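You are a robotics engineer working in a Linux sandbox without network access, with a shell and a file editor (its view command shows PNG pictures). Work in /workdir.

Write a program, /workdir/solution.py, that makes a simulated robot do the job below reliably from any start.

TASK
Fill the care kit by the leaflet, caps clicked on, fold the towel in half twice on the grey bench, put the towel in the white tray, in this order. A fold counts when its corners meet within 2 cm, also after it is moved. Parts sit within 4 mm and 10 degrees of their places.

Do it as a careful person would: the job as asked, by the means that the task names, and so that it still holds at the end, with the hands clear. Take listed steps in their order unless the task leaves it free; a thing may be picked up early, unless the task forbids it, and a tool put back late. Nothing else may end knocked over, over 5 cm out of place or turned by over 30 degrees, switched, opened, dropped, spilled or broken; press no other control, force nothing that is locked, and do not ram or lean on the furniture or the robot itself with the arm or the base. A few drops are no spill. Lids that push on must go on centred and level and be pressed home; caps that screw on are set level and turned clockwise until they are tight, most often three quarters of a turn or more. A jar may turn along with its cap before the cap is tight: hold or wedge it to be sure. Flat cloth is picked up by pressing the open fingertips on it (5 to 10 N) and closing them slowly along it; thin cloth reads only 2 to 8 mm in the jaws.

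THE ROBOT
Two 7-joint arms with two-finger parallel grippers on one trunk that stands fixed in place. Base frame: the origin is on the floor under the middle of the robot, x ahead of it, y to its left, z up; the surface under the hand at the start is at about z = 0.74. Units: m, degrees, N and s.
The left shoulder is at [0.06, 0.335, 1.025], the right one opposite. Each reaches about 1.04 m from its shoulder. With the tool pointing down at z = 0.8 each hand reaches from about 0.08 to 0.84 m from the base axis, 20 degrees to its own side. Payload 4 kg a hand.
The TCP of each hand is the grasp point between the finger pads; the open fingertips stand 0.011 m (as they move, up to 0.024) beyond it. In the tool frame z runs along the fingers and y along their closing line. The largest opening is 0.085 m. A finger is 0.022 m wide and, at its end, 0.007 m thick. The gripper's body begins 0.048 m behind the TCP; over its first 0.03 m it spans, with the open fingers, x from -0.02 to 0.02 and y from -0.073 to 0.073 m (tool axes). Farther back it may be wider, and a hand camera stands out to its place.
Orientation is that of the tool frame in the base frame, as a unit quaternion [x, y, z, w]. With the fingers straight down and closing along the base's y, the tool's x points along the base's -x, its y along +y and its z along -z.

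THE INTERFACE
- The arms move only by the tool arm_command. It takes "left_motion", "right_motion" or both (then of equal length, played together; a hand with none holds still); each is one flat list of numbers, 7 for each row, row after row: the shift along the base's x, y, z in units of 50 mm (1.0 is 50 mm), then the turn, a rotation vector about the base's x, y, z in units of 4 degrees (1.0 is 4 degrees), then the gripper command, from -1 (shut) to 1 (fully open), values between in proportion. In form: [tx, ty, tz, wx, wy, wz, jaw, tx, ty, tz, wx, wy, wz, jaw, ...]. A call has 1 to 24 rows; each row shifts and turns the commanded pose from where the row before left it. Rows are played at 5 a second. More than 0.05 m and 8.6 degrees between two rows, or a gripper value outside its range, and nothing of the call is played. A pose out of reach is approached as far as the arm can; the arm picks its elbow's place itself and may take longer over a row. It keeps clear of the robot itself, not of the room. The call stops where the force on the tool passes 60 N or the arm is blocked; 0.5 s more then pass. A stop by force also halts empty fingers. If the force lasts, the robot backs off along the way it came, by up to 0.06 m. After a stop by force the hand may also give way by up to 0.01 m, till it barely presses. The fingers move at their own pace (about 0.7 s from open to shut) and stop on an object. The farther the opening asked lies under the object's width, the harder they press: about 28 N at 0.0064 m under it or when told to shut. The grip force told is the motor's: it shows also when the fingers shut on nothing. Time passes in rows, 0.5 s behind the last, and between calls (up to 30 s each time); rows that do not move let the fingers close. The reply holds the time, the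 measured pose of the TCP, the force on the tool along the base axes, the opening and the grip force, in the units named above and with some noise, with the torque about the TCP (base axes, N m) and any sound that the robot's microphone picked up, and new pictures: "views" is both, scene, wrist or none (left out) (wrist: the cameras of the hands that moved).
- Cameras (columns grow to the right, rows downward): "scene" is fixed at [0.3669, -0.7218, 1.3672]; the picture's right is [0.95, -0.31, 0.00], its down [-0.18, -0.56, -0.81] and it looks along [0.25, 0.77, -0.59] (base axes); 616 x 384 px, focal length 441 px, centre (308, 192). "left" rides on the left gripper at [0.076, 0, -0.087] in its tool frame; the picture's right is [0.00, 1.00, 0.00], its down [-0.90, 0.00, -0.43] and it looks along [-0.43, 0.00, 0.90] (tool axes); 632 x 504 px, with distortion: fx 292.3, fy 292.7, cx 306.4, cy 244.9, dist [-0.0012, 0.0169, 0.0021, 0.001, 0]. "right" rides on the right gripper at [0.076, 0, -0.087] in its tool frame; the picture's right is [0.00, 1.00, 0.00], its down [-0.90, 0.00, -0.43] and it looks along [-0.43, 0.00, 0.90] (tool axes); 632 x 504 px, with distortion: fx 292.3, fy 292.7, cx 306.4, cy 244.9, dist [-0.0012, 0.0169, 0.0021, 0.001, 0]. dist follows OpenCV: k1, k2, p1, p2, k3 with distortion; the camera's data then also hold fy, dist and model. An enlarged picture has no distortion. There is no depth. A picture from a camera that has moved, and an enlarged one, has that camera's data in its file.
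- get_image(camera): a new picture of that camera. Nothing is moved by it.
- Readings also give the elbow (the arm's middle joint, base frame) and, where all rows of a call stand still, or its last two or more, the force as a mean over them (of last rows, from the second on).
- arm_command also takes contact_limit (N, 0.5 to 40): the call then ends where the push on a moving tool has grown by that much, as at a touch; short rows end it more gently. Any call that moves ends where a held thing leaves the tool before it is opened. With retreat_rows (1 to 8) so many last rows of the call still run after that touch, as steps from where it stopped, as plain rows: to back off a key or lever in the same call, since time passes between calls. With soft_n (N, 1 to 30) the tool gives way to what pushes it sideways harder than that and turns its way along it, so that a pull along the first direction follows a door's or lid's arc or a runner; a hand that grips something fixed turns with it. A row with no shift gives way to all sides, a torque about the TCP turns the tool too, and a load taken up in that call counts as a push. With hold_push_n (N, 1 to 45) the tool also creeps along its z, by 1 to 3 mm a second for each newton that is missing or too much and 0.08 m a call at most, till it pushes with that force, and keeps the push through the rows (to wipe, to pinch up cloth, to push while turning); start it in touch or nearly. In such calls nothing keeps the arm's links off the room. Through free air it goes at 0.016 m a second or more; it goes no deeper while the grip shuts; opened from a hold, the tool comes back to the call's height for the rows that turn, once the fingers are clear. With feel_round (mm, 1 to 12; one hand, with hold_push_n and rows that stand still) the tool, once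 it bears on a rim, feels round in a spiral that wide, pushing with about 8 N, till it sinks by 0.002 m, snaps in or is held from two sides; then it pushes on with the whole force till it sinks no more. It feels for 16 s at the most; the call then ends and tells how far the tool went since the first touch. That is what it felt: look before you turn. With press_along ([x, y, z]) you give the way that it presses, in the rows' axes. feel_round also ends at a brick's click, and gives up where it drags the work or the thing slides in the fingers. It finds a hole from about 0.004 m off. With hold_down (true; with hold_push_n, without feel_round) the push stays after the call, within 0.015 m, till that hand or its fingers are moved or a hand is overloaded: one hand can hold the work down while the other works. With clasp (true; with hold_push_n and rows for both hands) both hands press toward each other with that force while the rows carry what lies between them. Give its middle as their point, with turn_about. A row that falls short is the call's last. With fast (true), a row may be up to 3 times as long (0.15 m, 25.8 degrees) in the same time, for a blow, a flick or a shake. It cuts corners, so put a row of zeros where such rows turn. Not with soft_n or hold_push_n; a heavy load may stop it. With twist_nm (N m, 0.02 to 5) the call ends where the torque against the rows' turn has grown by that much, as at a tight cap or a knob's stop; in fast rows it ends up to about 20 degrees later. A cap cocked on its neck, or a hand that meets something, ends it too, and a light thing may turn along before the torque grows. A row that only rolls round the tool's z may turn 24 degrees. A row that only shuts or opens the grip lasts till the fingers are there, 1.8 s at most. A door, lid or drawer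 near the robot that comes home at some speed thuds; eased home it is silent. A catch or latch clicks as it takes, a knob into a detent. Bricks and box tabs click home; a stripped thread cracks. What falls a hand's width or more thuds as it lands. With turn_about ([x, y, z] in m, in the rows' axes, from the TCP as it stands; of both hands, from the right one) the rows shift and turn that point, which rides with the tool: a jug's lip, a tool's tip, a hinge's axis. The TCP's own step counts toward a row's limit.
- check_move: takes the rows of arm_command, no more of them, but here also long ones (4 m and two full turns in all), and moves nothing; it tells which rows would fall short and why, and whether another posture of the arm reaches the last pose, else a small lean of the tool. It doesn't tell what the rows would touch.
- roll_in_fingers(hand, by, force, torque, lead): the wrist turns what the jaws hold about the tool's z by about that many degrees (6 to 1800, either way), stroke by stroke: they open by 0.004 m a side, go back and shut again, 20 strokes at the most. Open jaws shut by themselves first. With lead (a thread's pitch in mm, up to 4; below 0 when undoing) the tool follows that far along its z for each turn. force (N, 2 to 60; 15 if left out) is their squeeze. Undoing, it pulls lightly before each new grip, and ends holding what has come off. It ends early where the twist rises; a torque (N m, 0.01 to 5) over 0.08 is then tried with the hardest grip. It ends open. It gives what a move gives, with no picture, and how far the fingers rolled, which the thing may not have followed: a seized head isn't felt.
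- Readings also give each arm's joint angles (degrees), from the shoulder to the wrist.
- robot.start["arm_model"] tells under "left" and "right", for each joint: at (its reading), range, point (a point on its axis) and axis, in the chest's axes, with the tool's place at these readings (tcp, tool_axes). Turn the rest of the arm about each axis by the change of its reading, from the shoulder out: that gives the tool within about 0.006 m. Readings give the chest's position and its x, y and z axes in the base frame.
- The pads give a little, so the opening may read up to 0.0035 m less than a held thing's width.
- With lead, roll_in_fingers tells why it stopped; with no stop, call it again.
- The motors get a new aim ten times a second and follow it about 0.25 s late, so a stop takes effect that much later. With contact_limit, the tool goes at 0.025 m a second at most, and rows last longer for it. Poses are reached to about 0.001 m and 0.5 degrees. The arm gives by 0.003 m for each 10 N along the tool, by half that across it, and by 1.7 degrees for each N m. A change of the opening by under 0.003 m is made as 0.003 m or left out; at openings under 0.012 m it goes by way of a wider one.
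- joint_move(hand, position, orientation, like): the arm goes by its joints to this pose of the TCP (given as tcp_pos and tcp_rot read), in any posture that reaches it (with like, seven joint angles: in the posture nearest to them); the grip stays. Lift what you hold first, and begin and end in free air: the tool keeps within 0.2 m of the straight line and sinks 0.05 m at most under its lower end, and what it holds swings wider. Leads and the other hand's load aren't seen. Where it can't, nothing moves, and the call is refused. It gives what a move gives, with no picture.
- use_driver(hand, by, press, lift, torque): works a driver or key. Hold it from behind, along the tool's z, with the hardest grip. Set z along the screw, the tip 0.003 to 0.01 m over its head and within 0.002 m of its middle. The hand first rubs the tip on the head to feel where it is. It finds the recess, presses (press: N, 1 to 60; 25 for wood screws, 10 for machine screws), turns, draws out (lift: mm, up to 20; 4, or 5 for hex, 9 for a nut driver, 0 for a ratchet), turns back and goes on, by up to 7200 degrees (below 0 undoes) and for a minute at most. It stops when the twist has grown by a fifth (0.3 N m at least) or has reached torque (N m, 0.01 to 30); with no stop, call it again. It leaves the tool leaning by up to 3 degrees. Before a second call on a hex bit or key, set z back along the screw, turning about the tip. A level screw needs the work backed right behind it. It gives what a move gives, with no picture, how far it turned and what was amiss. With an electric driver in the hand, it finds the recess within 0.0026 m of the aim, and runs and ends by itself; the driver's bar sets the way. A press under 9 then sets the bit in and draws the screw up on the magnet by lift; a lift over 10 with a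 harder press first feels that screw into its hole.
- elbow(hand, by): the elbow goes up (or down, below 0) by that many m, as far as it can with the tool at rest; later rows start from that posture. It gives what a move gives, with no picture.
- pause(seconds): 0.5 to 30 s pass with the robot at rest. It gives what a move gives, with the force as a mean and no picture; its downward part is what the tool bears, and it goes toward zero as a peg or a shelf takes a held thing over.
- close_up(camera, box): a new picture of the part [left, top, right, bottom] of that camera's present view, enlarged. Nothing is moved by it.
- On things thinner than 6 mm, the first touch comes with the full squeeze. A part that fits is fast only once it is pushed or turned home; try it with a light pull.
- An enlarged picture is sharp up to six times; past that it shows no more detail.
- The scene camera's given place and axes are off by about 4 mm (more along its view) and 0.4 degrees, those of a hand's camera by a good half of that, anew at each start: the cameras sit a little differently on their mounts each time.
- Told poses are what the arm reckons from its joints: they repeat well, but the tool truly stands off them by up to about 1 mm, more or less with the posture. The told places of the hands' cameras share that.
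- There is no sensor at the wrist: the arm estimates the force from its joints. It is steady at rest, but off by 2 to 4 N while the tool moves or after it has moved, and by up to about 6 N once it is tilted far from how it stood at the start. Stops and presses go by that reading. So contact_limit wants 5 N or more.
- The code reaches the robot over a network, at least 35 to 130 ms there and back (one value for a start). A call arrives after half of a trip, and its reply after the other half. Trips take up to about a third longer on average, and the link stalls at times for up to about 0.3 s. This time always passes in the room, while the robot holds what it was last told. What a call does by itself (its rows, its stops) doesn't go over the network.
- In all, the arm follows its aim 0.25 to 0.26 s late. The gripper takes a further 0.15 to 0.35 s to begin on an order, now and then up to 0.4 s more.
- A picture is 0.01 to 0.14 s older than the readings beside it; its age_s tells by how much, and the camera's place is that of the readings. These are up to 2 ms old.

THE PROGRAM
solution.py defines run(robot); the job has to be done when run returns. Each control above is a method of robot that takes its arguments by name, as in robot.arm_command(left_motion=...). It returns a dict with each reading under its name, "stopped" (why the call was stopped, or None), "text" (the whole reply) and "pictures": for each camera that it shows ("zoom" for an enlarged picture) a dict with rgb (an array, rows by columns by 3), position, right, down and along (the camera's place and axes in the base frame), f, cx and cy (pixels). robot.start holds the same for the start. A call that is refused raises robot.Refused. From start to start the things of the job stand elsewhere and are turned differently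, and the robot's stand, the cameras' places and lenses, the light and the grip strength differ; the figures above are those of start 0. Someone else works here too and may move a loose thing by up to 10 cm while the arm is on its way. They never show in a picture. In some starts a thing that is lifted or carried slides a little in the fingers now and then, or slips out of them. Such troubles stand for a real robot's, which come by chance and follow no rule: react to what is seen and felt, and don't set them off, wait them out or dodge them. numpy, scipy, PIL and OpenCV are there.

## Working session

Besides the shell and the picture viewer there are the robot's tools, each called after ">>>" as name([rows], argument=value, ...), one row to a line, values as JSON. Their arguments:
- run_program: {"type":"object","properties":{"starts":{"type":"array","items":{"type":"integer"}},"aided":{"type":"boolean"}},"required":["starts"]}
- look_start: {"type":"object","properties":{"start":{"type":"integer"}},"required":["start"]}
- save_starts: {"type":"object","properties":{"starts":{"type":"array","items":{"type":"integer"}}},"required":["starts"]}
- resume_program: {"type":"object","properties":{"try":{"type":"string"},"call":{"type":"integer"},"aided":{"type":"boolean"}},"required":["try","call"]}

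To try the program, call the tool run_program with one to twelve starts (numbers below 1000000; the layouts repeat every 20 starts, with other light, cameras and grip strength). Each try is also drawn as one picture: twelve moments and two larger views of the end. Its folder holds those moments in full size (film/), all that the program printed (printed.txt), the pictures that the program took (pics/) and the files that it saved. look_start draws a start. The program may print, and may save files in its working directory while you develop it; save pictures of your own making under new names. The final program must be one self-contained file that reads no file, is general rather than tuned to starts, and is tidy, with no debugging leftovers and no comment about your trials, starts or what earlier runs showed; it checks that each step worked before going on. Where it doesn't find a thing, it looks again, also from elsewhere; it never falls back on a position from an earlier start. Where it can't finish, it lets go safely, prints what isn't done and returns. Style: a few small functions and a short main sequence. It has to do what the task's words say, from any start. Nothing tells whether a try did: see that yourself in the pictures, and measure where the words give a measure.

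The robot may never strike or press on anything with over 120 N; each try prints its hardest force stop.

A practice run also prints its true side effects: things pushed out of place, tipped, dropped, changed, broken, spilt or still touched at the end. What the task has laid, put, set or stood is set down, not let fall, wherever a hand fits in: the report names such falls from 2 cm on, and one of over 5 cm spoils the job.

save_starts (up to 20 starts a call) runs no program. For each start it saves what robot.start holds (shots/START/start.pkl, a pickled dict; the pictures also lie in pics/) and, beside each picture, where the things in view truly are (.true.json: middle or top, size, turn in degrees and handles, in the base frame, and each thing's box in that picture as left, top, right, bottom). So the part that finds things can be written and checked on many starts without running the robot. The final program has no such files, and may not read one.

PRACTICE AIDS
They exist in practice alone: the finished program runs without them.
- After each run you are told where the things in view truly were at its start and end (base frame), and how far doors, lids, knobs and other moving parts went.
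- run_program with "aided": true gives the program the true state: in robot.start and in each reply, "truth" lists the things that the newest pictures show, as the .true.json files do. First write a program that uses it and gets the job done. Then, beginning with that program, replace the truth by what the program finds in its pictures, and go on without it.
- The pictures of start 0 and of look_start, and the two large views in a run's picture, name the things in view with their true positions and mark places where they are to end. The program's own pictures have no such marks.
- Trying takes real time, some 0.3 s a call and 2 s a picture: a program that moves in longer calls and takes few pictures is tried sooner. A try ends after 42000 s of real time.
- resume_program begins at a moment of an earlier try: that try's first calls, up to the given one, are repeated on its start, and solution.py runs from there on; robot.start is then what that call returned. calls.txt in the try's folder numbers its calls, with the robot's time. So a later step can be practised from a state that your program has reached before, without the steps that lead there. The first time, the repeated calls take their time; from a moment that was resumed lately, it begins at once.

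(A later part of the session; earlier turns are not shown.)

```bash
cd /workdir; cat solution.py | head -80; cat variant.py; wc -l src/*.py
```

```text
import sys; sys.path.insert(0,'/workdir')
import builtins, os, sol, dev, json, pickle, glob, copy, re
from sol import *
dev.install(sol); sol.print=builtins.print
mm=lambda v:(np.asarray(v)*1000).round().astype(int).tolist()
def corners(self):
    t=dev.truth(self.arms.reply,'towel') or dev.PICS.get('truth')
    return np.array(t['own_corners'])
def in_tool(p,c): return rotation(p).inv().apply(c-fingertip(p))
def snap(self,tag,zoom={},wide={}):
    n=len(glob.glob('snap_*.pkl'))
    pickle.dump(dict(tag=tag,t=self.arms.reply['t'],wide=wide,zoom=zoom,corners=corners(self),pose={h:p.copy() for h,p in self.arms.pose.items()}),open(f'snap_{n:02d}_{tag}.pkl','wb'))
SHOTS={}
def note(self,tag,value=None):
    arms=self.arms; c=corners(self); arms.mount['scene']=np.zeros(6)
    if tag.endswith(' off'):
        h=tag.split()[0]; return print('  ',tag,mm(in_tool(arms.pose[h],c[[3,0,1,2]])),'w',round(arms.width(h)*1000,1))
    if tag in ('find',): return
    d=np.linalg.norm(c[:,None]-c,axis=-1).max()
    print(tag,'z',mm(c[[3,0,1,2],2]-0.74),'rel',mm(to_frame(np.r_[c[3,:2],getattr(self,'angle',0.0)],c[:3])),'max',round(d*1000),'F',[round(float(np.linalg.norm(arms.force(h)))) for h in HANDS])
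    if tag not in SHOTS: return
    zoom={};wide={}
    for h in SHOTS[tag]:
        if h=='scene': zoom[h]=arms.close_up('scene',SCENE,c.mean(axis=0),0.16)
        else: wide[h]=zoom[h]=arms.robot.get_image(camera=h)['pictures'][h]
    snap(self,tag,zoom,wide)
Towel.note=note
real_way=sol.laying_way
def side_view(towel,tag,turn=90,lean=-50):
    """the right camera looks at the corners from low down"""
    arms=towel.arms; c=corners(towel); m=c.mean(axis=0)
    yaw=arms.pose['right'][3]+wrap(towel.angle+turn-arms.pose['right'][3])
    p=within_reach('right',view_pose(m,0.22,yaw,lean,10))
    arms.go('right',changed(arms.pose['right'],z=BENCH_Z+0.17),changed(p,z=BENCH_Z+0.17),p,rest=1,views='wrist')
    snap(towel,tag,{'right':arms.close_up('right',arms.seen('right'),m,0.08)})
    note(towel,tag)
def run(robot):
    global SCENE
    dev.count_pics(robot)
    arms=Arms(robot)
    for h in HANDS:
        if arms.width(h)<0.008: arms.pose[h][6]=0.0
    SCENE=robot.get_image(camera='scene')['pictures']['scene']
    s=int(os.getcwd().split('start')[-1].split('_')[0])
    log=open(sorted(f for f in glob.glob(f'/workdir/runs/*_start{s}/log.txt') if 'bench [' in open(f).read())[0]).read()
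    tray=np.array(eval(re.findall(r'^survey (\[.*?\])',log,re.M)[-1])); corner=np.array(eval(re.findall(r'^bench (\[.*?\])',log,re.M)[-1]))
    for h,k in(('right','survey'),('left','bench')):
        arms.mount[h]=np.array(re.findall(rf'^{k} \[.*?\] \[(.*?)\]',log,re.M)[-1].split(),float)/1000
    towel=Towel(arms); towel.front,towel.left=from_frame(corner,[0.0,-0.15])[0],from_frame(corner,[0.12,0.0])[1]
    towel.spot=np.array([np.clip(0.36,towel.front+0.035,towel.front+0.085)+TOWEL_SIDE/2,towel.left-0.17])
    w=re.findall(r'^way (\S+)',log,re.M); towel.angle=float(w[-1]) if w else 0.0
    env=dict(globals(),towel=towel,tray=tray,arms=arms,robot=robot)
    exec(open('/workdir/variant.py').read(),env)
    print('parts',[(t['name'][:8],t['tilt']) for t in arms.reply['truth'] if t.get('tilt',0)>1 and t['name']!='towel'])
    print('in tray',mm(to_frame(tray,corners(towel))-POCKET))
def iron(towel,tray,gap=0.007,start=0.045,end=0.0,lean=15,press=False):
    arms=towel.arms; a=towel.angle; corner=Corner('right',from_frame(np.r_[from_frame(tray,POCKET),a],[-0.074,-0.074]),a)
    yaw=arms.pose['right'][3]
    ps=[level_pose('right',corner.point(d,d),0.004+gap,yaw,0.0,lean*heading(a+90)) for d in (start,end)]
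    arms.go('right',changed(ps[0],0.05*UP),step=0.04,rest=1); arms.go('right',ps[0],step=0.015,rest=1); note(towel,'down')
    arms.go('right',ps[1],step=0.008,rest=1); note(towel,'stroked')
    arms.go('right',changed(ps[1],0.06*UP),step=0.02,rest=1); note(towel,'ironed')
def finish(towel,tray):
    towel.angle=0.0
    cs=towel.check_folded(Corner('right',corners(towel)[3,:2],0.0))
    towel.hand_over(towel.pick_folded(cs))
    way=towel.choose_way(tray); towel.angle=way[-1]['right'][3]-180; towel.choose_way=lambda t:way
    towel.lay_in(tray)
    try: towel.check_stowed(tray)
    except Failed as e: print(e)
SHOTS.update(offered=['right'],combed=['right'],passed=['scene'],END=['scene'])
finish(towel,tray)
  386 src/a_base.py
  510 src/b_kit.py
  293 src/c_towel.py
  593 src/d_fold.py
   34 src/e_main.py
 1816 total
```

```bash
cd /workdir; cat src/d_fold.py
```

```text
class Pinches:
    """Both hands upright on a line of the towel. The line's angle is the bearing from the right hand to the left."""
    length = TOWEL_SIDE - BITE

    def __init__(self, centre, angle, span, end_centre):
        self.span, self.turn, self.room = span, {}, 0.155
        for hand in HANDS:
            ends = [(a, easy_yaw(hand, self.point(hand, c, a))) for c, a in ((centre, angle), (end_centre, 90))]
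            twist = {turn: max(abs(a + turn - easy) for a, easy in ends) for turn in range(-360, 541, 180)}
            outward = [turn for turn in twist if (turn % 360 == 180) == (hand == "left") and twist[turn] < 140]
            turn = min(outward or twist, key=twist.get)
            self.turn[hand] = min([turn + skew for skew in (0, 15, -15, 30, -30, 45, -45)], key=lambda t: max(
                18, np.linalg.norm(level_pose(hand, self.point(hand, centre, angle), 0.0, angle + t, BITE)[4:6])))
            self.room = self.room if outward else 0.22

    def point(self, hand, centre, angle):
        return centre + SIDE[hand] * self.span / 2 * heading(angle)

    def poses(self, centre, angle, up, opening=0.0, tilt=(0.0, 0.0)):
        """The hands lean apart as they need room."""
        apart = np.clip((self.room - self.span) * 160, 0, 18)
        return {h: level_pose(h, self.point(h, centre, angle), up, angle + turn, opening,
                              tilt - SIDE[h] * apart * heading(angle + turn) * np.sign(heading(turn)[0]))
                for h, turn in self.turn.items()}

    def hanging(self, x, y, up):
        return self.poses(np.array([x, y - 0.4 * max(0.26 - self.span, 0.0)]), 90, up, tilt=X * np.clip((x - 0.26) * 200, -20, 0))


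class Faces:
    """Both hands on the corners of an edge, which they hold from the sides by its faces."""
    length = TOWEL_SIDE - AHEAD
    span = TOWEL_SIDE - 2 * DEPTH - 0.012

    def poses(self, centre, angle, up, turned):
        """The hands roll, so that the towel leaves them ahead (turned 0), downward (1) or backward (2)."""
        tilt = TILT + np.interp(turned, [0.0, 1.0, 1.5], [0, 10, -5])
        return {h: easy_face_pose(h, centre + SIDE[h] * self.span / 2 * heading(angle), up, angle - 90, tilt, 80 * turned, 8 * turned)
                for h in HANDS}

    def hanging(self, x, y, up):
        return self.poses(np.array([x, y]), 90, up, 1.0)

    def flat(self, centre):
        return self.poses(centre + 0.118 * X, 90, 0.018, 1.4)


def drawn_back(p, way, rise, upright):
    """The leant hand with its fingertips drawn back level and raised, and leant less by upright degrees."""
    new = np.r_[p[:4], p[4:6] - upright * unit(p[4:6]), p[6]]
    return changed(new, fingertip(p) + at_height(-way * unit(p[4:6]), rise) - fingertip(new))


def laying_way(centre, angle, swerve, tilts):
    """Poses of the right hand, which holds the folded towel by its corners, from over the tray's empty part till it lies there.
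    The towel is drawn out along its diagonal, far enough to leave no pleat, and swerves to pass clear of the parts in the foam."""
    end, draw = from_frame(np.r_[centre, angle], [-0.058, -0.047]), 0.182 * heading(angle + 45 + swerve)
    return [easy_face_pose("right", end + along * draw, 0.018 + 0.146 * rise, angle + 45 * turned, np.interp(turned, [0, 1], tilts), 90 * turned)
            for along, rise, turned in LAY]


class Towel:
    def __init__(self, arms):
        self.arms = arms
        self.front = self.left = self.spot = None
        self.creased_near = self.missed = False

    # ------------------------------------------------------------ looking

    def view(self, target, distance, yaw, lean=9.0, off_axis=16.5, outward=None, **others):
        """The left hand's picture of a place on the bench."""
        p = within_reach("left", view_pose(at_height(target, BENCH_Z), distance, yaw, lean, off_axis), outward)
        self.arms.move({"left": p, **others}, step=0.05, rest=1, views="wrist")
        return self.arms.seen("left")

    def survey_bench(self):
        """Measure the bench's front and left edges, and the left camera's mounting."""
        for target, yaw in (((0.42, 0.28), 270), ((0.35, 0.25), 180), ((0.45, 0.1), 270), ((0.45, 0.45), 270)):
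            pictures = [self.view(target, 0.52, yaw)]
            guess = find_bench(pictures[0])
            if guess is None:
                continue
            pictures += [self.view(guess[:2] + place, 0.26, yaw, 0, 20, X)
                         for place, yaw in (((0.14, -0.05), 270), ((0.07, -0.1), 180), ((0.14, -0.06), 90))]
            corner, mount, share = fit_edges(bench_edges, [dict(p, rgb=p["rgb"][..., 2:].repeat(3, axis=2)) for p in pictures],
                                             guess, np.zeros(6), 0.012)
            print("bench", corner.round(4).tolist(), (mount * 1000).round(1), round(share, 2))
            if share > 0.6:
                self.arms.mount["left"] = mount
                self.front, self.left = from_frame(corner, [0.0, -0.15])[0], from_frame(corner, [0.12, 0.0])[1]
                self.spot = np.array([np.clip(0.36, self.front + 0.035, self.front + 0.085) + TOWEL_SIDE / 2, self.left - 0.17])
                return
        raise Failed("the bench's edges were not found")

    def park(self, y):
        """The right hand's waiting pose. A twisted arm is brought there at once, from far enough back to swing clear of the leaflet."""
        arms, p = self.arms, pose([0.48, y, BENCH_Z + 0.28], 205)
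        if arms.twisted("right"):
            here = arms.pose["right"]
            back = changed(here, [min(0.4 - here[0], 0.0), -0.04, 0.0], z=max(here[2], BENCH_Z + 0.23), opening=OPEN)
            arms.go("right", within_reach("right", back), step=0.05)
            arms.untwist("right", p)
        return p

    def on_bench(self, places):
        return (places[..., 0] > self.front + 0.003) & (places[..., 1] < self.left - 0.003)

    def shape(self, picture, centre, half):
        """Outline and area of the towel round a place. Beyond the bench's edges, the floor is of a warm colour too."""
        plan = Plan(centre, half, 0.001, BENCH_Z + 0.003)
        return outline(plan, plan.draw(picture, warmth(picture)) > np.where(self.on_bench(plan.points), 0.45, 0.85))

    def shape_below(self, place, distance=0.24):
        """The towel's outline and area round a place, seen from straight above."""
        yaw = 90 if self.arms.pose["left"][3] < 150 else 270
        points, area = self.shape(self.view(place, distance, yaw, 0, 20, X), place, 0.17)
        self.note("find")
        if area < 0.002:
            raise Spoilt("the towel is not where it should be")
        return points, area

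    def look(self, centre, room=0.0):
        """Outline and area of the towel, seen from above."""
        yaw = min((180, 270), key=lambda y: abs(y - self.arms.pose["left"][3]))
        picture = self.view(centre, 0.45, yaw, right=self.park(min(centre[1] - 0.38, -0.25) - room))
        self.arms.untwist("right")
        return self.shape(picture, centre, 0.35)

    def locate(self):
        """The towel's outline and area from right above it. It is looked for where it is laid out, then round about."""
        for place in self.spot + [(0.0, -0.02), (0.0, -0.25), (0.2, 0.0), (-0.15, 0.0)]:
            points, area = self.look(place)
            if area > 0.004:
                middle = points.mean(axis=0)
                return self.look(middle) if np.linalg.norm(middle - place) > 0.08 else (points, area)
        raise Failed("the towel was not found on the bench")

    def find(self, corner, reach):
        """The corner as it is seen from straight above."""
        tip = tip_near(self.shape_below(corner.point(0.02, 0.02))[0], corner.place, heading(corner.angle - SIDE[corner.hand] * 45), reach)
        if tip is None:
            raise Spoilt("a corner is not where it should be")
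        return Corner(corner.hand, tip.place, wrap(bearing(tip.inward) + SIDE[corner.hand] * 45))

    # ------------------------------------------------------------ handling cloth

    def sweep(self, poses, opening, sides):
        """Work the fingers slowly to an opening while one fingertip of each hand keeps its place."""
        paths, steps = {}, int(max(abs(opening - p[6]) for p in poses.values()) / 0.007) + 1
        for h, p in poses.items():
            gaps = p[6] + np.clip(np.arange(-1, steps + 2) / steps, 0, 1) * (opening - p[6])
            sway = 0.0006 * rotation(p).apply([1.0, 0.0, 0.0])
            paths[h] = [changed(opened(p, gaps[k], sides[h]), sway * (k % 2), opening=gaps[k + 1]) for k in range(steps + 2)]
        if self.arms.play(paths):
            self.arms.move({h: path[-1] for h, path in paths.items()}, rest=2)

    def press(self, poses, force):
        """Set the fingertips down. Returns the poses in which they press with that force."""
        arms = self.arms
        arms.move({h: changed(p, 0.025 * UP) for h, p in poses.items()}, step=0.025, rest=2)
        free = {h: arms.force(h)[2] for h in poses}
        poses = {h: changed(p, -(0.001 + 0.0003 * force) * UP) for h, p in poses.items()}
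        arms.move({h: changed(p, 0.012 * UP) for h, p in poses.items()}, poses, step=0.02, rest=2)
        return {h: changed(p, np.clip((arms.force(h)[2] - free[h] - force) * 0.0003, -0.003, 0.006) * UP) for h, p in poses.items()}

    def glide(self, *goals, speed=0.02, rest=0, **options):
        """Move through the goals with a gentle start and stop, so that the towel does not swing."""
        hands = list(goals[0])
        nodes = np.array([[self.arms.pose[h] for h in hands]] + [[goal[h] for h in hands] for goal in goals])
        spans = np.abs(np.diff(nodes, axis=0))
        cost = np.maximum(np.linalg.norm(spans[..., :3], axis=-1) / speed,
                          (spans[..., 3] + np.linalg.norm(spans[..., 4:6], axis=-1)) / 8).max(axis=1)
        run = np.r_[0, np.cumsum(cost + 1e-6)]
        pace = np.r_[np.convolve(np.ones(int(np.ceil(run[-1]))), np.ones(4) / 4), np.zeros(rest)]
        reached = np.cumsum(pace) / pace.sum() * run[-1]
        return self.arms.play({h: [np.array([np.interp(r, run, column) for column in nodes[:, k].T]) for r in reached]
                               for k, h in enumerate(hands)}, **options)

    def gripping(self, hand):
        return self.arms.pose[hand][6] == 0.0 and self.arms.width(hand) > 0.0005

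    def feels(self, hand, layers):
        """Whether what the fingers hold is as thick as so many layers."""
        return THICKNESS[layers][0] < self.arms.width(hand) < THICKNESS[layers][1]

    def carry(self, *goals, **options):
        """Glide with the towel in every hand that moves."""
        why = self.glide(*goals, **options)
        if why or not all(map(self.gripping, goals[0])):
            raise Spoilt(why or "the towel is not in the fingers")

    def let_go(self, hands, opening):
        """Open the fingers, draw them back and go up."""
        arms = self.arms
        arms.move({h: changed(arms.pose[h], opening=opening) for h in hands}, rest=1)
        back = {h: within_reach(h, changed(arms.pose[h], -0.05 * rotation(arms.pose[h]).apply(UP))) for h in hands}
        arms.move(back, {h: within_reach(h, changed(p, 0.05 * UP)) for h, p in back.items()}, step=0.025)

    def withdraw(self, uppers, way=0.035, rise=0.003, upright=0.0):
        """Lift the upper fingers, which are on these sides, and draw the lower ones out from under the towel."""
        arms = self.arms
        self.sweep({h: arms.pose[h] for h in uppers}, 0.018, {h: -side for h, side in uppers.items()})
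        back = {h: within_reach(h, drawn_back(arms.pose[h], way, rise, upright)) for h in uppers}
        arms.move(back, step=0.012)
        arms.move({h: within_reach(h, changed(p, 0.08 * UP)) for h, p in back.items()}, rest=1)
        self.note("off")

    def put_down(self):
        """Let go of the towel, in the middle of the free part of the bench if the hands hold it up, and go up."""
        arms = self.arms
        shut = [h for h in HANDS if arms.pose[h][6] == 0.0]
        ends = [fingertip(arms.pose[h]) for h in shut if self.gripping(h)]
        if any(end[2] > BENCH_Z + 0.04 for end in ends):
            middle = np.mean(ends, axis=0)
            shift = at_height(self.spot - middle[:2], 0.0)
            self.glide(*[{h: within_reach(h, changed(arms.pose[h], step)) for h in shut} for step in (
                0.04 * UP, shift - 0.06 * np.r_[X, 0.0] + 0.04 * UP, shift + np.r_[0.06 * X, BENCH_Z + 0.05 - middle[2]])], speed=0.03)
        if shut:
            self.let_go(shut, 0.05)

    def push(self, stops, force):
        """Set the left hand's open fingertips on the towel and take it through the stops, each a dict of poses by hand."""
        arms, start = self.arms, stops[0]["left"]
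        arms.go("left", changed(start, 0.1 * UP), step=0.05)
        arms.untwist("left")
        sunk = self.press({"left": start}, force)["left"][:3] - start[:3]
        self.glide(*[dict(stop, left=changed(stop["left"], sunk)) for stop in stops], speed=0.015)
        arms.go("left", changed(stops[-1]["left"], 0.02 * UP), changed(stops[-1]["left"], 0.08 * UP), step=0.03)
        self.note("slid")

    def at_edge(self, x, out, up, opening, tilt=FLAT):
        """The left hand, held nearly flat, with the end of its lower pad so far out from the bench's left edge."""
        return face_pose("left", np.array([x, self.left + out]), up, 0.0, opening, tilt)

    def take_left(self, place, grip):
        """Wedge the left hand's lower finger under what droops over the left edge beside a corner's place, and shut.
        If what it gets is too thick or too thin, it lets go again. Returns whether it holds."""
        arms, x = self.arms, place[0] + grip.ahead
        clear, wedge = [[self.at_edge(x, out, up, 0.078, tilt) for out, up, tilt in way]
                        for way in (CLEAR_OF_EDGE, WEDGE if place[1] > self.left + 0.022 else SHORT_WEDGE)]
        arms.go("left", *clear, step=0.04)
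        arms.go("left", *wedge, step=0.012, rest=1)
        self.note("under")
        self.sweep({"left": arms.pose["left"]}, 0.0, {"left": -1.0})
        arms.go("left", arms.pose["left"], rest=1)
        self.note("gripped")
        if self.feels("left", grip.layers):
            return True
        self.sweep({"left": arms.pose["left"]}, 0.03, {"left": -1.0})
        arms.go("left", changed(arms.pose["left"], 0.02 * np.r_[Y, 0.0]), *clear[::-1], step=0.025)
        return False

    def pulls(self, corner, grip, follow=None):
        """Pull a corner out over the bench's left edge and yield its place, for each try at a grip. A right hand that holds
        the towel follows by the pose that follow gives. The folded towel is measured by its inner side, for it slides
        off if it is pulled too far."""
        farthest = SHOULDER["left"][0] + np.sqrt(0.634 ** 2 - (self.left + 0.05) ** 2) - grip.ahead
        ahead, square = min(max(corner.place[0], 0.31, self.front + 0.05), farthest), grip is SQUARE
< truncated lines 261-339 >
        """The way up from two pinches to where the towel hangs free."""
        top = np.array([self.front + 0.08, self.spot[1]])
        return [hold.poses(centre + share * (top - centre), angle + share * (90 - angle), up)
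                for share, up in ((0.3, 0.16), (0.65, 0.26))] + [hold.hanging(*top, hold.length + 0.047)]

    def approach(self, hold, centre, angle):
        """The way to just above two pinches."""
        poses = hold.poses(centre, angle, 0.1, BITE)
        return {h: within_reach(h, changed(p, at_height(0.03 * SIDE[h] * heading(angle), 0.08))) for h, p in poses.items()}, poses

    def choose_grip(self, options, skip):
        """The best pair of tips that the hands can take and lay out, after skipping so many."""
        usable = []
        for _, grip in options[:12]:
            centre, angle, span, _ = grip.line()
            hold = Pinches(centre, angle, span, self.spot)
            ok = self.arms.reaches(*self.approach(hold, centre, angle), hold.poses(centre, angle, 0.0, BITE), *self.raised(hold, centre, angle))
            print("option", (centre * 1000).round().tolist(), round(angle), round(span, 3), hold.turn, ok)
            usable += [(grip, hold)] * ok
            if len(usable) > skip:
                break
        if not usable:
            raise Failed("the towel shows no edge that the hands can take")
        return usable[-1]

    def comb(self, hold, flat=False):
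        """Pull the hanging towel taut between the hands, and draw it onto the bench over the front edge, if flat then all of it."""
        arms, y, top = self.arms, self.spot[1], hold.length + 0.047
        self.note("lifted")
        before = hold.span - np.linalg.norm(fingertip(arms.pose["left"]) - fingertip(arms.pose["right"]))
        hold.span += 0.12
        arms.move(hold.hanging(self.front + 0.08, y, top), step=0.005, contact_limit=5)
        hold.span = before + np.linalg.norm(fingertip(arms.pose["left"]) - fingertip(arms.pose["right"])) - 0.005
        print("span", round(hold.span, 3))
        self.carry(hold.hanging(self.front + 0.06, y, top))
        end = hold.flat(self.spot) if flat else hold.hanging(self.spot[0] - TOWEL_SIDE / 2 + hold.length - 0.015, y, 0.055)
        self.carry(*[hold.hanging(self.front + x, y, up) for x, up in ((-0.035, top - 0.02), (-0.035, top - 0.11), (0.12, 0.09))], end, rest=1)
        self.note("drawn")

    def lay_out(self, grip, hold):
        """Pinch the towel up by two tips, comb it and let go. The inner fingers keep their place as they shut."""
        arms = self.arms
        above, near = self.approach(hold, *grip.line()[:2])
        arms.move(above, step=0.05)
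        for hand in HANDS:
            arms.untwist(hand)
        arms.move(near, step=0.05, rest=2, views="wrist")
        grip.ends = {h: t.quality > 0.1 and tip_near(self.shape(arms.seen(h), t.place, 0.16)[0], t.place, t.inward, 0.015) or t
                     for h, t in grip.ends.items()}
        centre, angle, hold.span, inward = grip.line()
        poses = self.press(hold.poses(centre, angle, PLY / 2, BITE, inward * np.degrees(PLY / BITE)), PRESS)
        self.note("pressed")
        self.sweep(poses, 0.0, {h: np.round(rotation(p).apply([0.0, 1.0, 0.0])[:2] @ inward * 0.7) for h, p in poses.items()})
        self.note("shut")
        hold.span -= 0.008
        self.carry(hold.poses(centre + inward * BITE / 2, angle, 0.04), speed=0.02)
        self.carry(*self.raised(hold, centre, angle), speed=0.04)
        self.creased_near = False
        self.comb(hold)
        self.glide(hold.hanging(arms.pose["left"][0] + 0.02, self.spot[1], 0.005), rest=1)
        self.let_go(HANDS, 0.06)

    def spread(self):
        """Lay the towel out till its near corners are clean. Returns them."""
        best, stalled, combed = 0.0, 0, False
        for _ in range(7):
            points, area = self.locate()
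            self.note(f"look area {area:.4f}")
            best, stalled = max(best, area), 0 if area > best + 0.003 or area > 0.078 else stalled + 1
            found = [t for t in tips(points) if self.on_bench(t.place)]
            print([((t.place * 1000).round().tolist(), round(t.angle), round(float(t.quality), 2)) for t in found if t.angle < 125])
            corners = near_corners(points, tips(points))
            if corners and area > 0.052:
                return corners
            try:
                self.lay_out(*self.choose_grip(ranked(points, found, combed), stalled // 2 % 2))
                combed = True
            except Spoilt as trouble:
                print("SPOILT", trouble)
                self.put_down()
                combed = False
        raise Failed("the towel could not be spread out")

    # ------------------------------------------------------------ folding

    def take_edge(self, left, right):
        """Take the near corners by their faces, the right one first, and lift the towel."""
        arms, hold = self.arms, Faces()
        self.take_right(self.find(right, 0.03))
        self.note("right off")
        grip = CREASED if self.creased_near else CLEAN
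        for place in self.pulls(self.find(left, 0.1), grip, lambda end: easy_face_pose("right", end.point(AHEAD, 0.262), 0.022, 0.0)):
            if self.take_left(place, grip):
                break
        self.note("left off")
        ends = [fingertip(arms.pose[h])[:2] for h in HANDS]
        centre, angle, top = np.mean(ends, axis=0), bearing(ends[0] - ends[1]), np.array([self.front + 0.08, self.spot[1]])
        self.carry({h: changed(arms.pose[h], 0.015 * UP) for h in HANDS}, hold.poses(centre, angle, 0.04, 0.0))
        self.note("held")
        self.carry(*[hold.poses(centre + share * (top - centre), angle + share * (90 - angle), up, turned)
                     for share, up, turned in ((0.3, 0.16, 0.8), (1.0, hold.length + 0.047, 1.0))], speed=0.04)
        return hold

    def draw_out(self):
        """Bring the towel to lie flat with its far edge in the hands. Each pass swaps the near and the far edge, and the
        corners that the heap was pinched by stay creased: they must be in the hands now, so that they end up inside."""
        for _ in range(4):
            hold = self.take_edge(*self.spread())
            self.creased_near = not self.creased_near
            self.comb(hold, flat=self.creased_near)
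            if not self.creased_near:
                return hold
            self.withdraw(SIDE)
        raise Spoilt("the towel does not stay flat")

    def first_fold(self, hold):
        """Lay the far edge, which the hands hold, onto the near one. If its corners are not clean, it is laid back.
        The hands stop short by what the corners creep on when they are let go."""
        arms, radius = self.arms, TOWEL_SIDE / 2 - AHEAD
        near = {h: fingertip(arms.pose[h])[:2] + (0.045 - hold.length) * X + SIDE[h] * 0.02 * Y for h in HANDS}
        uneven = (hold.span + 0.005 + 2 * DEPTH - TOWEL_SIDE) / 2

        def arc(turn):
            left, right = [near[h] + turn / 180 * creep * X for h, creep in zip(HANDS, (0.002, 0.01))]
            along, ahead = unit(left - right), AHEAD + radius * (1 + heading(turn)[0])
            return hold.poses((left + right) / 2 - ahead * across(along) + uneven * along, bearing(along),
                              0.011 + 0.7 * radius * heading(turn)[1], np.interp(turn, [8, 45, 75, 170], [1.5, 1.0, 1.0, 0.0]))

        for turns, reach in (((45, 60, 75, 90, 105), 0.09), ((120, 140), 0.04)):
            self.carry(*map(arc, turns), rest=1, views="wrist")
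            self.note("arc")
            seen = {h: outermost(self.shape(arms.seen(h), near[h], 0.16)[0], Corner(h, near[h], 0.0), reach) for h in HANDS}
            near = {h: place for h, (place, _) in seen.items()}
            self.note("near", seen)
        if max(gap for _, gap in seen.values()) > 0.013 or not 0.272 < np.linalg.norm(near["left"] - near["right"]) < 0.31 \
                or abs(uneven) > 0.008:
            self.carry(*map(arc, (120, 90, 60, 45)), hold.flat(self.spot), speed=0.03, rest=1)
            self.withdraw(SIDE)
            raise Spoilt("the corners are not clean")
        self.carry(arc(155), arc(168), arc(180), speed=0.012, rest=1)
        self.note("landed")
        self.withdraw(SIDE)

    def second_fold(self):
        """Pull the left end over the bench's edge, grip it and peel it over onto the right end. Returns the corners there.
        It goes beyond them by what it creeps back later."""
        points, area = self.look(self.spot - 0.075 * X, 0.3)
        self.note("FOLD1")
        if not neat(points, area, TOWEL_SIDE):
            raise Spoilt("the first fold is askew")
        corners = quad(points)
        angle = bearing(corners[0] - corners[1]) - 90
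        for end in self.pulls(Corner("left", self.find(Corner("left", corners[0], angle), 0.03).place, angle), STRIP):
            near = self.find(Corner("right", end - 0.285 * Y, 0.0), 0.05).place
            self.note("stack", near)
            if self.take_left(end, STRIP):
                break
        self.note("left off")
        start, corners = fingertip(self.arms.pose["left"])[:2], Corner("right", near, bearing(end - near) - 90)
        goal = corners.point(start[0] - end[0] + 0.001, end[1] - start[1] - 0.0065)
        way = [{"left": face_pose("left", start + share * (goal - start), up, share * corners.angle, 0.0, tilt)} for share, up, tilt in PEEL]
        self.carry(*way[:-4])
        self.carry(*way[-4:], speed=0.015, rest=1)
        self.note("over")
        self.withdraw({"left": -1.0})
        return corners

    # ------------------------------------------------------------ stowing

    def check_folded(self, corners):
        """Look whether the towel is a neat square. Returns its corners as they are seen."""
        points, area = self.shape_below(corners.point(0.075, 0.075), 0.3)
        self.note("FOLD2")
        tip = tip_near(points, corners.place, heading(corners.angle + 45), 0.04)
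        if not neat(points, area, TOWEL_SIDE / 2) or tip is None:
            raise Spoilt("the second fold is askew")
        return Corner("right", tip.place, (cv2.minAreaRect((points * 1000).astype(np.float32))[2] + 45) % 90 - 45)

    def pick_folded(self, corners):
        """Turn the folded towel's open side out over the left edge, and take it with the left hand. Returns the corners' place."""
        return next(place for place in self.pulls(Corner("left", corners.place, corners.angle + 90), SQUARE) if self.take_left(place, SQUARE))

    def hand_over(self, place):
        """Lift the folded towel, whose corners lie at a place beside the left hand's fingers, and pass them to the right hand.
        Till that has them, the gripped edge is kept level, or the layers would part; then the corners are turned up.
        The right fingers slide up to the corners nearly shut, which straightens them."""
        arms = self.arms
        self.note("left off")
        start, top = fingertip(arms.pose["left"])[:2], np.array([max(0.4, self.front + 0.12), self.left - 0.22])
        self.carry(*[{"left": face_pose("left", start + share * (top - start), up, 0.0, 0.0, tilt, roll)} for share, up, tilt, roll in LIFT],
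                   speed=0.025, rest=2)

        def both(turn, further):
            left, right = [face_pose(h, top, LIFT[-1][1] + turn / 900, 0.0, 0.0, tilt, 90) for h, tilt in zip(HANDS, (LIFT[-1][2] + turn, 88 - turn))]
            tips = fingertip(left) + rotation(left).apply([place[0] - start[0], 0.0, start[1] - place[1]])
            return {"left": left, "right": changed(right, tips + rotation(right).apply([STACK_GRIP[0] + further, 0.0, STACK_GRIP[1]]) - fingertip(right))}

        for further in (0.0, 0.008):
            grip = both(0, further)["right"]
            before, below = [changed(grip, rotation(grip).apply([0.028, 0.0, z]), opening=0.07) for z in (-0.07, 0.0)]
            arms.go("right", before, step=0.05)
            self.note("offered")
            arms.go("right", below, step=0.02, rest=1)
            arms.go("right", changed(below, opening=0.016), rest=1)
            arms.go("right", changed(grip, opening=0.016), step=0.01, rest=1)
            self.note("combed")
            arms.go("right", grip, rest=1)
            self.note("right off")
            if self.feels("right", 4):
                self.carry(*[both(turn, further) for turn in (11, 22, 33, 43)])
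                self.note("both")
                self.let_go(["left"], 0.03)
                arms.go("left", changed(arms.pose["left"], 0.12 * np.r_[Y, 0.0]))
                self.note("passed")
                return
            self.let_go(["right"], 0.07)
        raise Spoilt("the right hand did not get all layers")

    def choose_way(self, tray):
        """The easiest way into the tray's empty part. The right hand keeps off the foam's side, and if it can off the leaflet's;
        leant too far, it would touch the rim."""
        centre = from_frame(tray, POCKET)
        easy, ways = easy_yaw("right", centre), []
        for side, tilts in itertools.product(SWERVE, LAY_TILTS):
            angle = easy - 157 + wrap(tray[2] + side - easy + 157)
            way = laying_way(centre, angle, SWERVE[side], tilts)
            strain = max(abs(stretch("right", p) - 0.48) for p in way) + max(abs(p[3] - easy) for p in way) / 1500
            lean = max(np.linalg.norm(p[4:6]) for p in way)
            ways.append((strain + 0.15 * max(heading(angle)[1], 0.0) + 0.03 * max(lean - 50, 0.0) - sum(tilts) / 200, way))
        for _, way in sorted(ways, key=lambda option: option[0]):
            if self.arms.reaches(*[{"right": p} for p in (*way, drawn_back(way[-1], *OUT_OF_TRAY))]):
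                print("way", round(way[-1][3] - 180), np.round([np.linalg.norm(p[4:6]) for p in way]).tolist())
                return [{"right": p} for p in way]
        raise Spoilt("the tray is out of reach")

    def lay_in(self, tray):
        """Lay the towel that hangs in the right hand into the tray."""
        way = self.choose_way(tray)
        self.carry(way[0], speed=0.03, rest=2)
        self.note("overtray")
        self.carry(*way[1:], speed=0.018, rest=1)
        self.note("laid")
        self.withdraw({"right": -1.0}, *OUT_OF_TRAY)

    def check_stowed(self, tray):
        """Look whether the towel lies in the tray's empty part as a neat square."""
        arms, centre = self.arms, from_frame(tray, POCKET)
        arms.go("right", within_reach("right", changed(arms.pose["right"], z=BENCH_Z + 0.17)))
        view = view_pose(at_height(centre, BENCH_Z), 0.3, arms.pose["right"][3], 0, 20)
        arms.go("right", within_reach("right", view), rest=1, views="wrist")
        points, area = self.shape(arms.seen("right"), centre, 0.14)
        self.note("END")
        if not neat(points, area, TOWEL_SIDE / 2) or np.abs(to_frame(tray, points) - POCKET).max() > 0.104:
            raise Failed("the towel does not lie neatly in the tray")
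```

```bash
cd /workdir; sed -n 258,342p src/d_fold.py; cat src/e_main.py
```

```text
        off if it is pulled too far."""
        farthest = SHOULDER["left"][0] + np.sqrt(0.634 ** 2 - (self.left + 0.05) ** 2) - grip.ahead
        ahead, square = min(max(corner.place[0], 0.31, self.front + 0.05), farthest), grip is SQUARE
        for out in grip.overhangs:
            end = Corner("left", np.array([ahead, self.left + out]), grip.angle)
            stops = [{"left": pad_pose(c, grip.layers)} for c in (corner, end)]
            if follow:
                stops[0]["right"], stops[1]["right"] = self.arms.pose["right"], follow(end)
            self.push(stops, 6.0)
            points = self.shape_below(end.point(0.02, 0.075 if square else 0.035), 0.3 if square else 0.24)[0]
            x = (points[np.abs(points[:, 1] - self.left + 0.012) < 0.012, 0] - (out + 0.024) * heading(grip.angle)[1]).min(initial=ahead)
            beside = points[np.abs(points[:, 0] - x - 0.035) < 0.035, 1]
            y = beside.min(initial=9.0) + TOWEL_SIDE / 2 + 0.007 if square else beside.max(initial=-9.0)
            print("   edge", round(x - end.place[0], 3), "overhang", round(y - self.left, 3), round(beside.max(initial=-9.0) - self.left, 3))
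            if abs(y - self.left) > 0.08 or abs(x - ahead) > 0.05:
                break
            corner = Corner("left", np.array([x, y + 0.004]), grip.angle)
            if (-0.01 < y - end.place[1] < 0.008) if square else (0.003 - out < y - end.place[1] < 0.013):
                yield np.array([x, (y + end.place[1]) / 2 - 0.002 if square else end.place[1]])
                corner.place[1] = corner.place[1] if square else end.place[1]
        raise Spoilt("the left hand did not get the towel's edge")

    def hanging_tip(self, views, place):
        """The corner that hangs free near a place, as the right hand sees it from these views, or None."""
        arms, pictures, pixels = self.arms, [], []
        for view in views:
            arms.go("right", view, step=0.025, rest=2, views="wrist")
            self.note("flank")
            wide = arms.seen("right")
            pictures.append(arms.close_up("right", wide, place, 0.07))
            mask = warmth(pictures[-1], bench_colour(wide)) > np.where(self.on_bench(sight_ends(pictures[-1])), 0.61, 0.85)
            pixels.append(lowest_point(pictures[-1], mask, place, 0.062))
        if any(pixel is None for pixel in pixels):
            return None
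        tip, miss = triangulate(pictures, pixels, place)
        print("   flank", ((tip - place) * 1000).round().tolist(), round(miss * 1000, 1))
        self.note("tip", tip)
        return tip if miss < 0.004 and np.linalg.norm(tip - place) < 0.055 and tip[2] > BENCH_Z + 0.01 else None

    def take_right(self, corner):
        """The left hand pinches the right side edge up, and the right hand shuts on the corner that then hangs free.
        Its far finger keeps short of the cloth beyond the pinch. If that fails, the edge is set down again;
        the next try leaves a flap of another length."""
        arms, yaw = self.arms, 270 + corner.angle
        flap = FLAPS["missed" if self.missed else "creased" if self.creased_near else "clean"]
        pinch = touch_pose(corner.point(flap + BITE / 2, 0.028), PLY, yaw, (0.0, 0.0), BITE)
        lifted = touch_pose(corner.point(flap - 0.005, 0.028), 0.06 + flap / 2, yaw, -35 * heading(corner.angle + 90), 0.0)

        def round_tip(tip, *shifts):
            def poses(back):
                p = face_pose("right", tip, 0.0, corner.angle, 0.0, 55, np.interp(tip[2] - lifted[2], [-0.04, -0.015], [-65, -10]), back)
                return [changed(p, tip + rotation(p).apply(np.add([AHEAD, 0.0, DEPTH], shift)) - fingertip(p), opening=0.07) for shift in shifts]
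            return eased("right", poses)

        low = at_height(corner.point(flap - 0.04, -0.017), BENCH_Z + 0.035)
        wait, = round_tip(low, (0.03, 0.0, -0.13))
        arms.move({"left": changed(pinch, 0.08 * UP), "right": wait}, step=0.05)
        self.sweep(self.press({"left": pinch}, PRESS), 0.0, {"left": -1.0})
        pinched = arms.pose["left"]
        self.carry({"left": lifted})
        for aside in (0.0, 0.016, -0.016):
            tip = self.hanging_tip(round_tip(low, *[(-0.015, aside + y, -0.09) for y in (0.027, -0.027)]), low + [-0.005, -0.003, 0.033])
            if tip is None:
                continue
            narrower = np.clip((tip - fingertip(lifted)) @ rotation(wait).apply([0.0, 1.0, 0.0]) + 0.005, 0.0, 0.02)
            before, grip = [changed(p, opening=p[6] - narrower) for p in round_tip(tip, *[(0.0, -narrower / 2, z) for z in (-0.05, 0.0)])]
            arms.go("right", before, grip, step=0.015, rest=1, contact_limit=15)
            arms.go("right", changed(grip, opening=0.0), rest=1)
            self.note("rightgrip")
            if self.feels("right", 1):
                self.missed = False
                self.let_go(["left"], 0.04)
                return self.carry({"right": easy_face_pose("right", corner.point(AHEAD - 0.01, DEPTH + 0.01), 0.022, corner.angle)})
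            arms.go("right", grip, before, step=0.025)
        self.missed = not self.missed
        arms.go("right", wait, step=0.025)
        self.carry({"left": changed(pinched, 0.012 * UP)})
        raise Spoilt("the right hand did not get the corner")

    # ------------------------------------------------------------ spreading

    def raised(self, hold, centre, angle):
        """The way up from two pinches to where the towel hangs free."""
        top = np.array([self.front + 0.08, self.spot[1]])
        return [hold.poses(centre + share * (top - centre), angle + share * (90 - angle), up)


# ---------------------------------------------------------------- the job

def fold_and_stow(towel, kit, undone):
    """Fold the towel twice and lay it in the tray. What goes wrong is put down and begun anew."""
    towel.survey_bench()
    for _ in range(4):
        undone[:] = STEPS[1:]
        try:
            towel.first_fold(towel.draw_out())
            corners = towel.check_folded(towel.second_fold())
            undone.pop(0)
            tray = kit.locate_tray()
            towel.hand_over(towel.pick_folded(corners))
            towel.lay_in(tray)
            towel.check_stowed(tray)
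            return undone.clear()
        except Spoilt as trouble:
            print("Beginning anew:", trouble)
            towel.put_down()
    raise Failed("the towel went wrong again and again")


def run(robot):
    arms = Arms(robot)
    kit, towel, undone = Kit(arms), Towel(arms), list(STEPS)
    try:
        kit.fill()
        undone.pop(0)
        fold_and_stow(towel, kit, undone)
    except (Failed, robot.Refused) as why:
        print(f"Not done: {', '.join(undone)} ({why}).")
        (kit if STEPS[0] in undone else towel).put_down()
```

>>> resume_program(try="070_start324", call=239, aided=true)

```text
start 324: the program ran to its end; ended at 608 s after 37 calls; force stops 0; side effects: none; picture: runs/074_start324/film.png
truly, at the start (base frame, m): white tray middle [0.471, -0.333, 0.751], turned -21.0 degrees; lens mist bottle middle [0.529, -0.351, 0.781], turned -21.0 degrees; black dust blower middle [0.421, -0.312, 0.79], turned -21.0 degrees; anti-fog dropper middle [0.394, -0.365, 0.774], turned -21.0 degrees; seal grease pot middle [0.45, -0.387, 0.761], turned -21.0 degrees; purple lens brush middle [0.506, -0.409, 0.773], turned -21.0 degrees; yellow swab tube middle [0.479, -0.332, 0.775], turned -21.0 degrees; blue mist cap middle [0.369, -0.415, 0.756], turned -21.0 degrees; green dropper cap middle [0.494, -0.464, 0.754], turned -21.0 degrees; orange grease lid middle [0.412, -0.432, 0.749], turned -21.0 degrees; purple brush cap middle [0.456, -0.449, 0.757], turned -21.0 degrees; towel middle [0.496, 0.055, 0.766], its own corners [[0.594, 0.018, 0.742], [0.575, 0.106, 0.741], [0.416, 0.062, 0.742], [0.464, -0.017, 0.741]], 29% lying open; grey bench top [0.698, -0.286, 0.74], turned 90.0 degrees; white tray top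 [0.451, -0.384, 0.744], turned -21.0 degrees
truly, at the end (base frame, m): white tray middle [0.471, -0.333, 0.751], turned -21.0 degrees; lens mist bottle middle [0.455, -0.195, 0.783], turned -21.0 degrees; black dust blower middle [0.516, -0.217, 0.792], turned -21.0 degrees; anti-fog dropper middle [0.576, -0.239, 0.776], turned -21.0 degrees; seal grease pot middle [0.437, -0.244, 0.763], turned -23.0 degrees; purple lens brush middle [0.496, -0.268, 0.775], turned -22.0 degrees; yellow swab tube middle [0.555, -0.29, 0.777], turned -21.0 degrees; blue mist cap middle [0.455, -0.195, 0.812], turned -21.0 degrees; green dropper cap middle [0.576, -0.239, 0.8], turned -21.0 degrees; orange grease lid middle [0.437, -0.244, 0.78], turned -22.0 degrees; purple brush cap middle [0.496, -0.268, 0.795], turned -22.0 degrees; towel middle [0.439, -0.392, 0.75], its own corners [[0.344, -0.427, 0.747], [0.346, -0.426, 0.748], [0.349, -0.422, 0.75], [0.346, -0.431, 0.745]], 27% lying open; grey bench top [0.698, -0.286, 0.74], turned 90.0 degrees; white tray top [0.451, -0.384, 0.744], turned -21.0 degrees
FOLD2 z [1, 4, 4, 6] rel [[-1, 0], [5, -6], [5, -3]] max 8 F [0, 2]
   corner [([388.0, 85.0], 93, 0.83)]
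   neat [154.0, 155.0] 0.0221 0.923
slid z [-25, -19, -15, -11] rel [[0, 8], [-5, 9], [-3, 7]] max 16 F [1, 2]
   edge 0.0 overhang 0.036 0.021
under z [-3, 3, 4, 6] rel [[-1, 3], [-5, 1], [-3, -2]] max 10 F [4, 1]
gripped z [-2, 4, 7, 18] rel [[-2, 3], [-7, 1], [-4, -3]] max 21 F [7, 1]
   left off [[-39, -13, -30], [-41, -8, -34], [-46, -4, -33], [-43, 7, -33]] w 4.5
offered z [277, 278, 275, 274] rel [[12, -6], [21, -10], [29, -6]] max 30 F [3, 3]
combed z [277, 278, 275, 274] rel [[3, -1], [11, -5], [17, -1]] max 17 F [2, 3]
   right off [[-23, 2, -26], [-24, 0, -27], [-21, -1, -30], [-20, -3, -26]] w 4.5
both z [351, 352, 352, 348] rel [[1, -1], [3, -5], [4, -3]] max 6 F [3, 0]
passed z [351, 352, 352, 348] rel [[2, -1], [3, -5], [4, -3]] max 6 F [3, 3]
way -21 [45.0, 45.0, 45.0, 46.0, 47.0, 48.0]
overtray z [317, 318, 318, 314] rel [[1, 0], [5, -1], [5, 1]] max 6 F [3, 3]
laid z [34, 36, 38, 37] rel [[-1, 0], [1, -2], [2, 2]] max 4 F [3, 2]
off z [5, 7, 8, 10] rel [[-3, 3], [-2, 5], [0, 9]] max 11 F [3, 2]
END z [5, 7, 8, 10] rel [[-3, 3], [-2, 5], [0, 9]] max 11 F [3, 2]
   neat [155.0, 158.0] 0.0225 0.918
parts []
in tray [[-85, -77], [-84, -76], [-82, -71], [-82, -80]]
```

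>>> resume_program(try="070_start323", call=227, aided=true)

```text
start 323: the program ran to its end; ended at 572 s after 37 calls; force stops 0; side effects: none; picture: runs/075_start323/film.png
truly, at the start (base frame, m): white tray middle [0.532, -0.418, 0.751], turned -14.0 degrees; lens mist bottle middle [0.591, -0.428, 0.781], turned -14.0 degrees; black dust blower middle [0.48, -0.403, 0.79], turned -14.0 degrees; anti-fog dropper middle [0.46, -0.46, 0.774], turned -14.0 degrees; seal grease pot middle [0.518, -0.474, 0.761], turned -14.0 degrees; purple lens brush middle [0.577, -0.488, 0.773], turned -14.0 degrees; yellow swab tube middle [0.54, -0.416, 0.775], turned -14.0 degrees; blue mist cap middle [0.441, -0.513, 0.756], turned -14.0 degrees; green dropper cap middle [0.571, -0.545, 0.754], turned -14.0 degrees; orange grease lid middle [0.487, -0.524, 0.749], turned -14.0 degrees; purple brush cap middle [0.532, -0.535, 0.757], turned -14.0 degrees; towel middle [0.608, 0.063, 0.767], its own corners [[0.701, 0.018, 0.741], [0.673, 0.116, 0.741], [0.528, 0.081, 0.741], [0.565, -0.004, 0.741]], 29% lying open; grey bench top [0.748, -0.336, 0.74], turned 90.0 degrees; white tray top [0.519, -0.471, 0.744], turned -14.0 degrees
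truly, at the end (base frame, m): white tray middle [0.532, -0.418, 0.751], turned -14.0 degrees; lens mist bottle middle [0.5, -0.282, 0.783], turned -15.0 degrees; black dust blower middle [0.562, -0.298, 0.792], turned -13.0 degrees; anti-fog dropper middle [0.623, -0.313, 0.776], turned -13.0 degrees; seal grease pot middle [0.486, -0.335, 0.763], turned -13.0 degrees; purple lens brush middle [0.548, -0.353, 0.775], turned -13.0 degrees; yellow swab tube middle [0.611, -0.366, 0.777], turned -14.0 degrees; blue mist cap middle [0.5, -0.282, 0.812], turned -14.0 degrees; green dropper cap middle [0.623, -0.313, 0.8], turned -13.0 degrees; orange grease lid middle [0.486, -0.335, 0.78], turned -13.0 degrees; purple brush cap middle [0.548, -0.353, 0.795], turned -14.0 degrees; towel middle [0.509, -0.48, 0.75], its own corners [[0.415, -0.529, 0.746], [0.436, -0.519, 0.748], [0.422, -0.522, 0.754], [0.42, -0.531, 0.745]], 27% lying open; grey bench top [0.748, -0.336, 0.74], turned 90.0 degrees; white tray top [0.519, -0.471, 0.744], turned -14.0 degrees
FOLD2 z [1, 3, 4, 6] rel [[-1, -1], [11, 9], [6, -2]] max 16 F [2, 2]
   corner [([416.0, 35.0], 102, 0.45)]
   neat [161.0, 163.0] 0.0231 0.883
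slid z [-24, -20, -5, 0] rel [[-1, 9], [8, 3], [-3, 12]] max 27 F [3, 2]
   edge 0.0 overhang 0.031 0.023
under z [-4, 2, 5, 10] rel [[-2, 3], [6, -10], [-3, -3]] max 16 F [3, 1]
gripped z [-2, 1, 7, 18] rel [[-1, 4], [6, -9], [-3, -3]] max 20 F [4, 1]
   left off [[-42, -11, -24], [-43, -9, -29], [-36, 0, -18], [-45, 9, -28]] w 4.4
offered z [271, 274, 262, 270] rel [[5, -3], [20, 0], [29, -6]] max 30 F [1, 1]
combed z [277, 279, 264, 274] rel [[2, -2], [12, 1], [17, -4]] max 18 F [1, 2]
   right off [[-25, 2, -27], [-27, 1, -28], [-10, 0, -20], [-22, -1, -27]] w 4.4
both z [351, 353, 336, 349] rel [[2, 1], [3, -6], [3, -3]] max 18 F [2, 3]
passed z [351, 354, 336, 349] rel [[1, 0], [2, -6], [3, -3]] max 19 F [2, 2]
way -14 [48.0, 46.0, 45.0, 46.0, 47.0, 48.0]
overtray z [316, 319, 302, 315] rel [[1, 1], [8, -1], [5, -1]] max 19 F [2, 2]
laid z [35, 37, 32, 38] rel [[-3, -1], [14, 5], [2, 0]] max 19 F [3, 2]
off z [5, 6, 8, 14] rel [[-5, 1], [13, 15], [0, 9]] max 23 F [3, 1]
END z [5, 6, 8, 14] rel [[-5, 1], [13, 15], [0, 9]] max 23 F [3, 2]
   neat [159.0, 162.0] 0.0229 0.889
parts []
in tray [[-86, -81], [-68, -66], [-81, -73], [-81, -82]]
```

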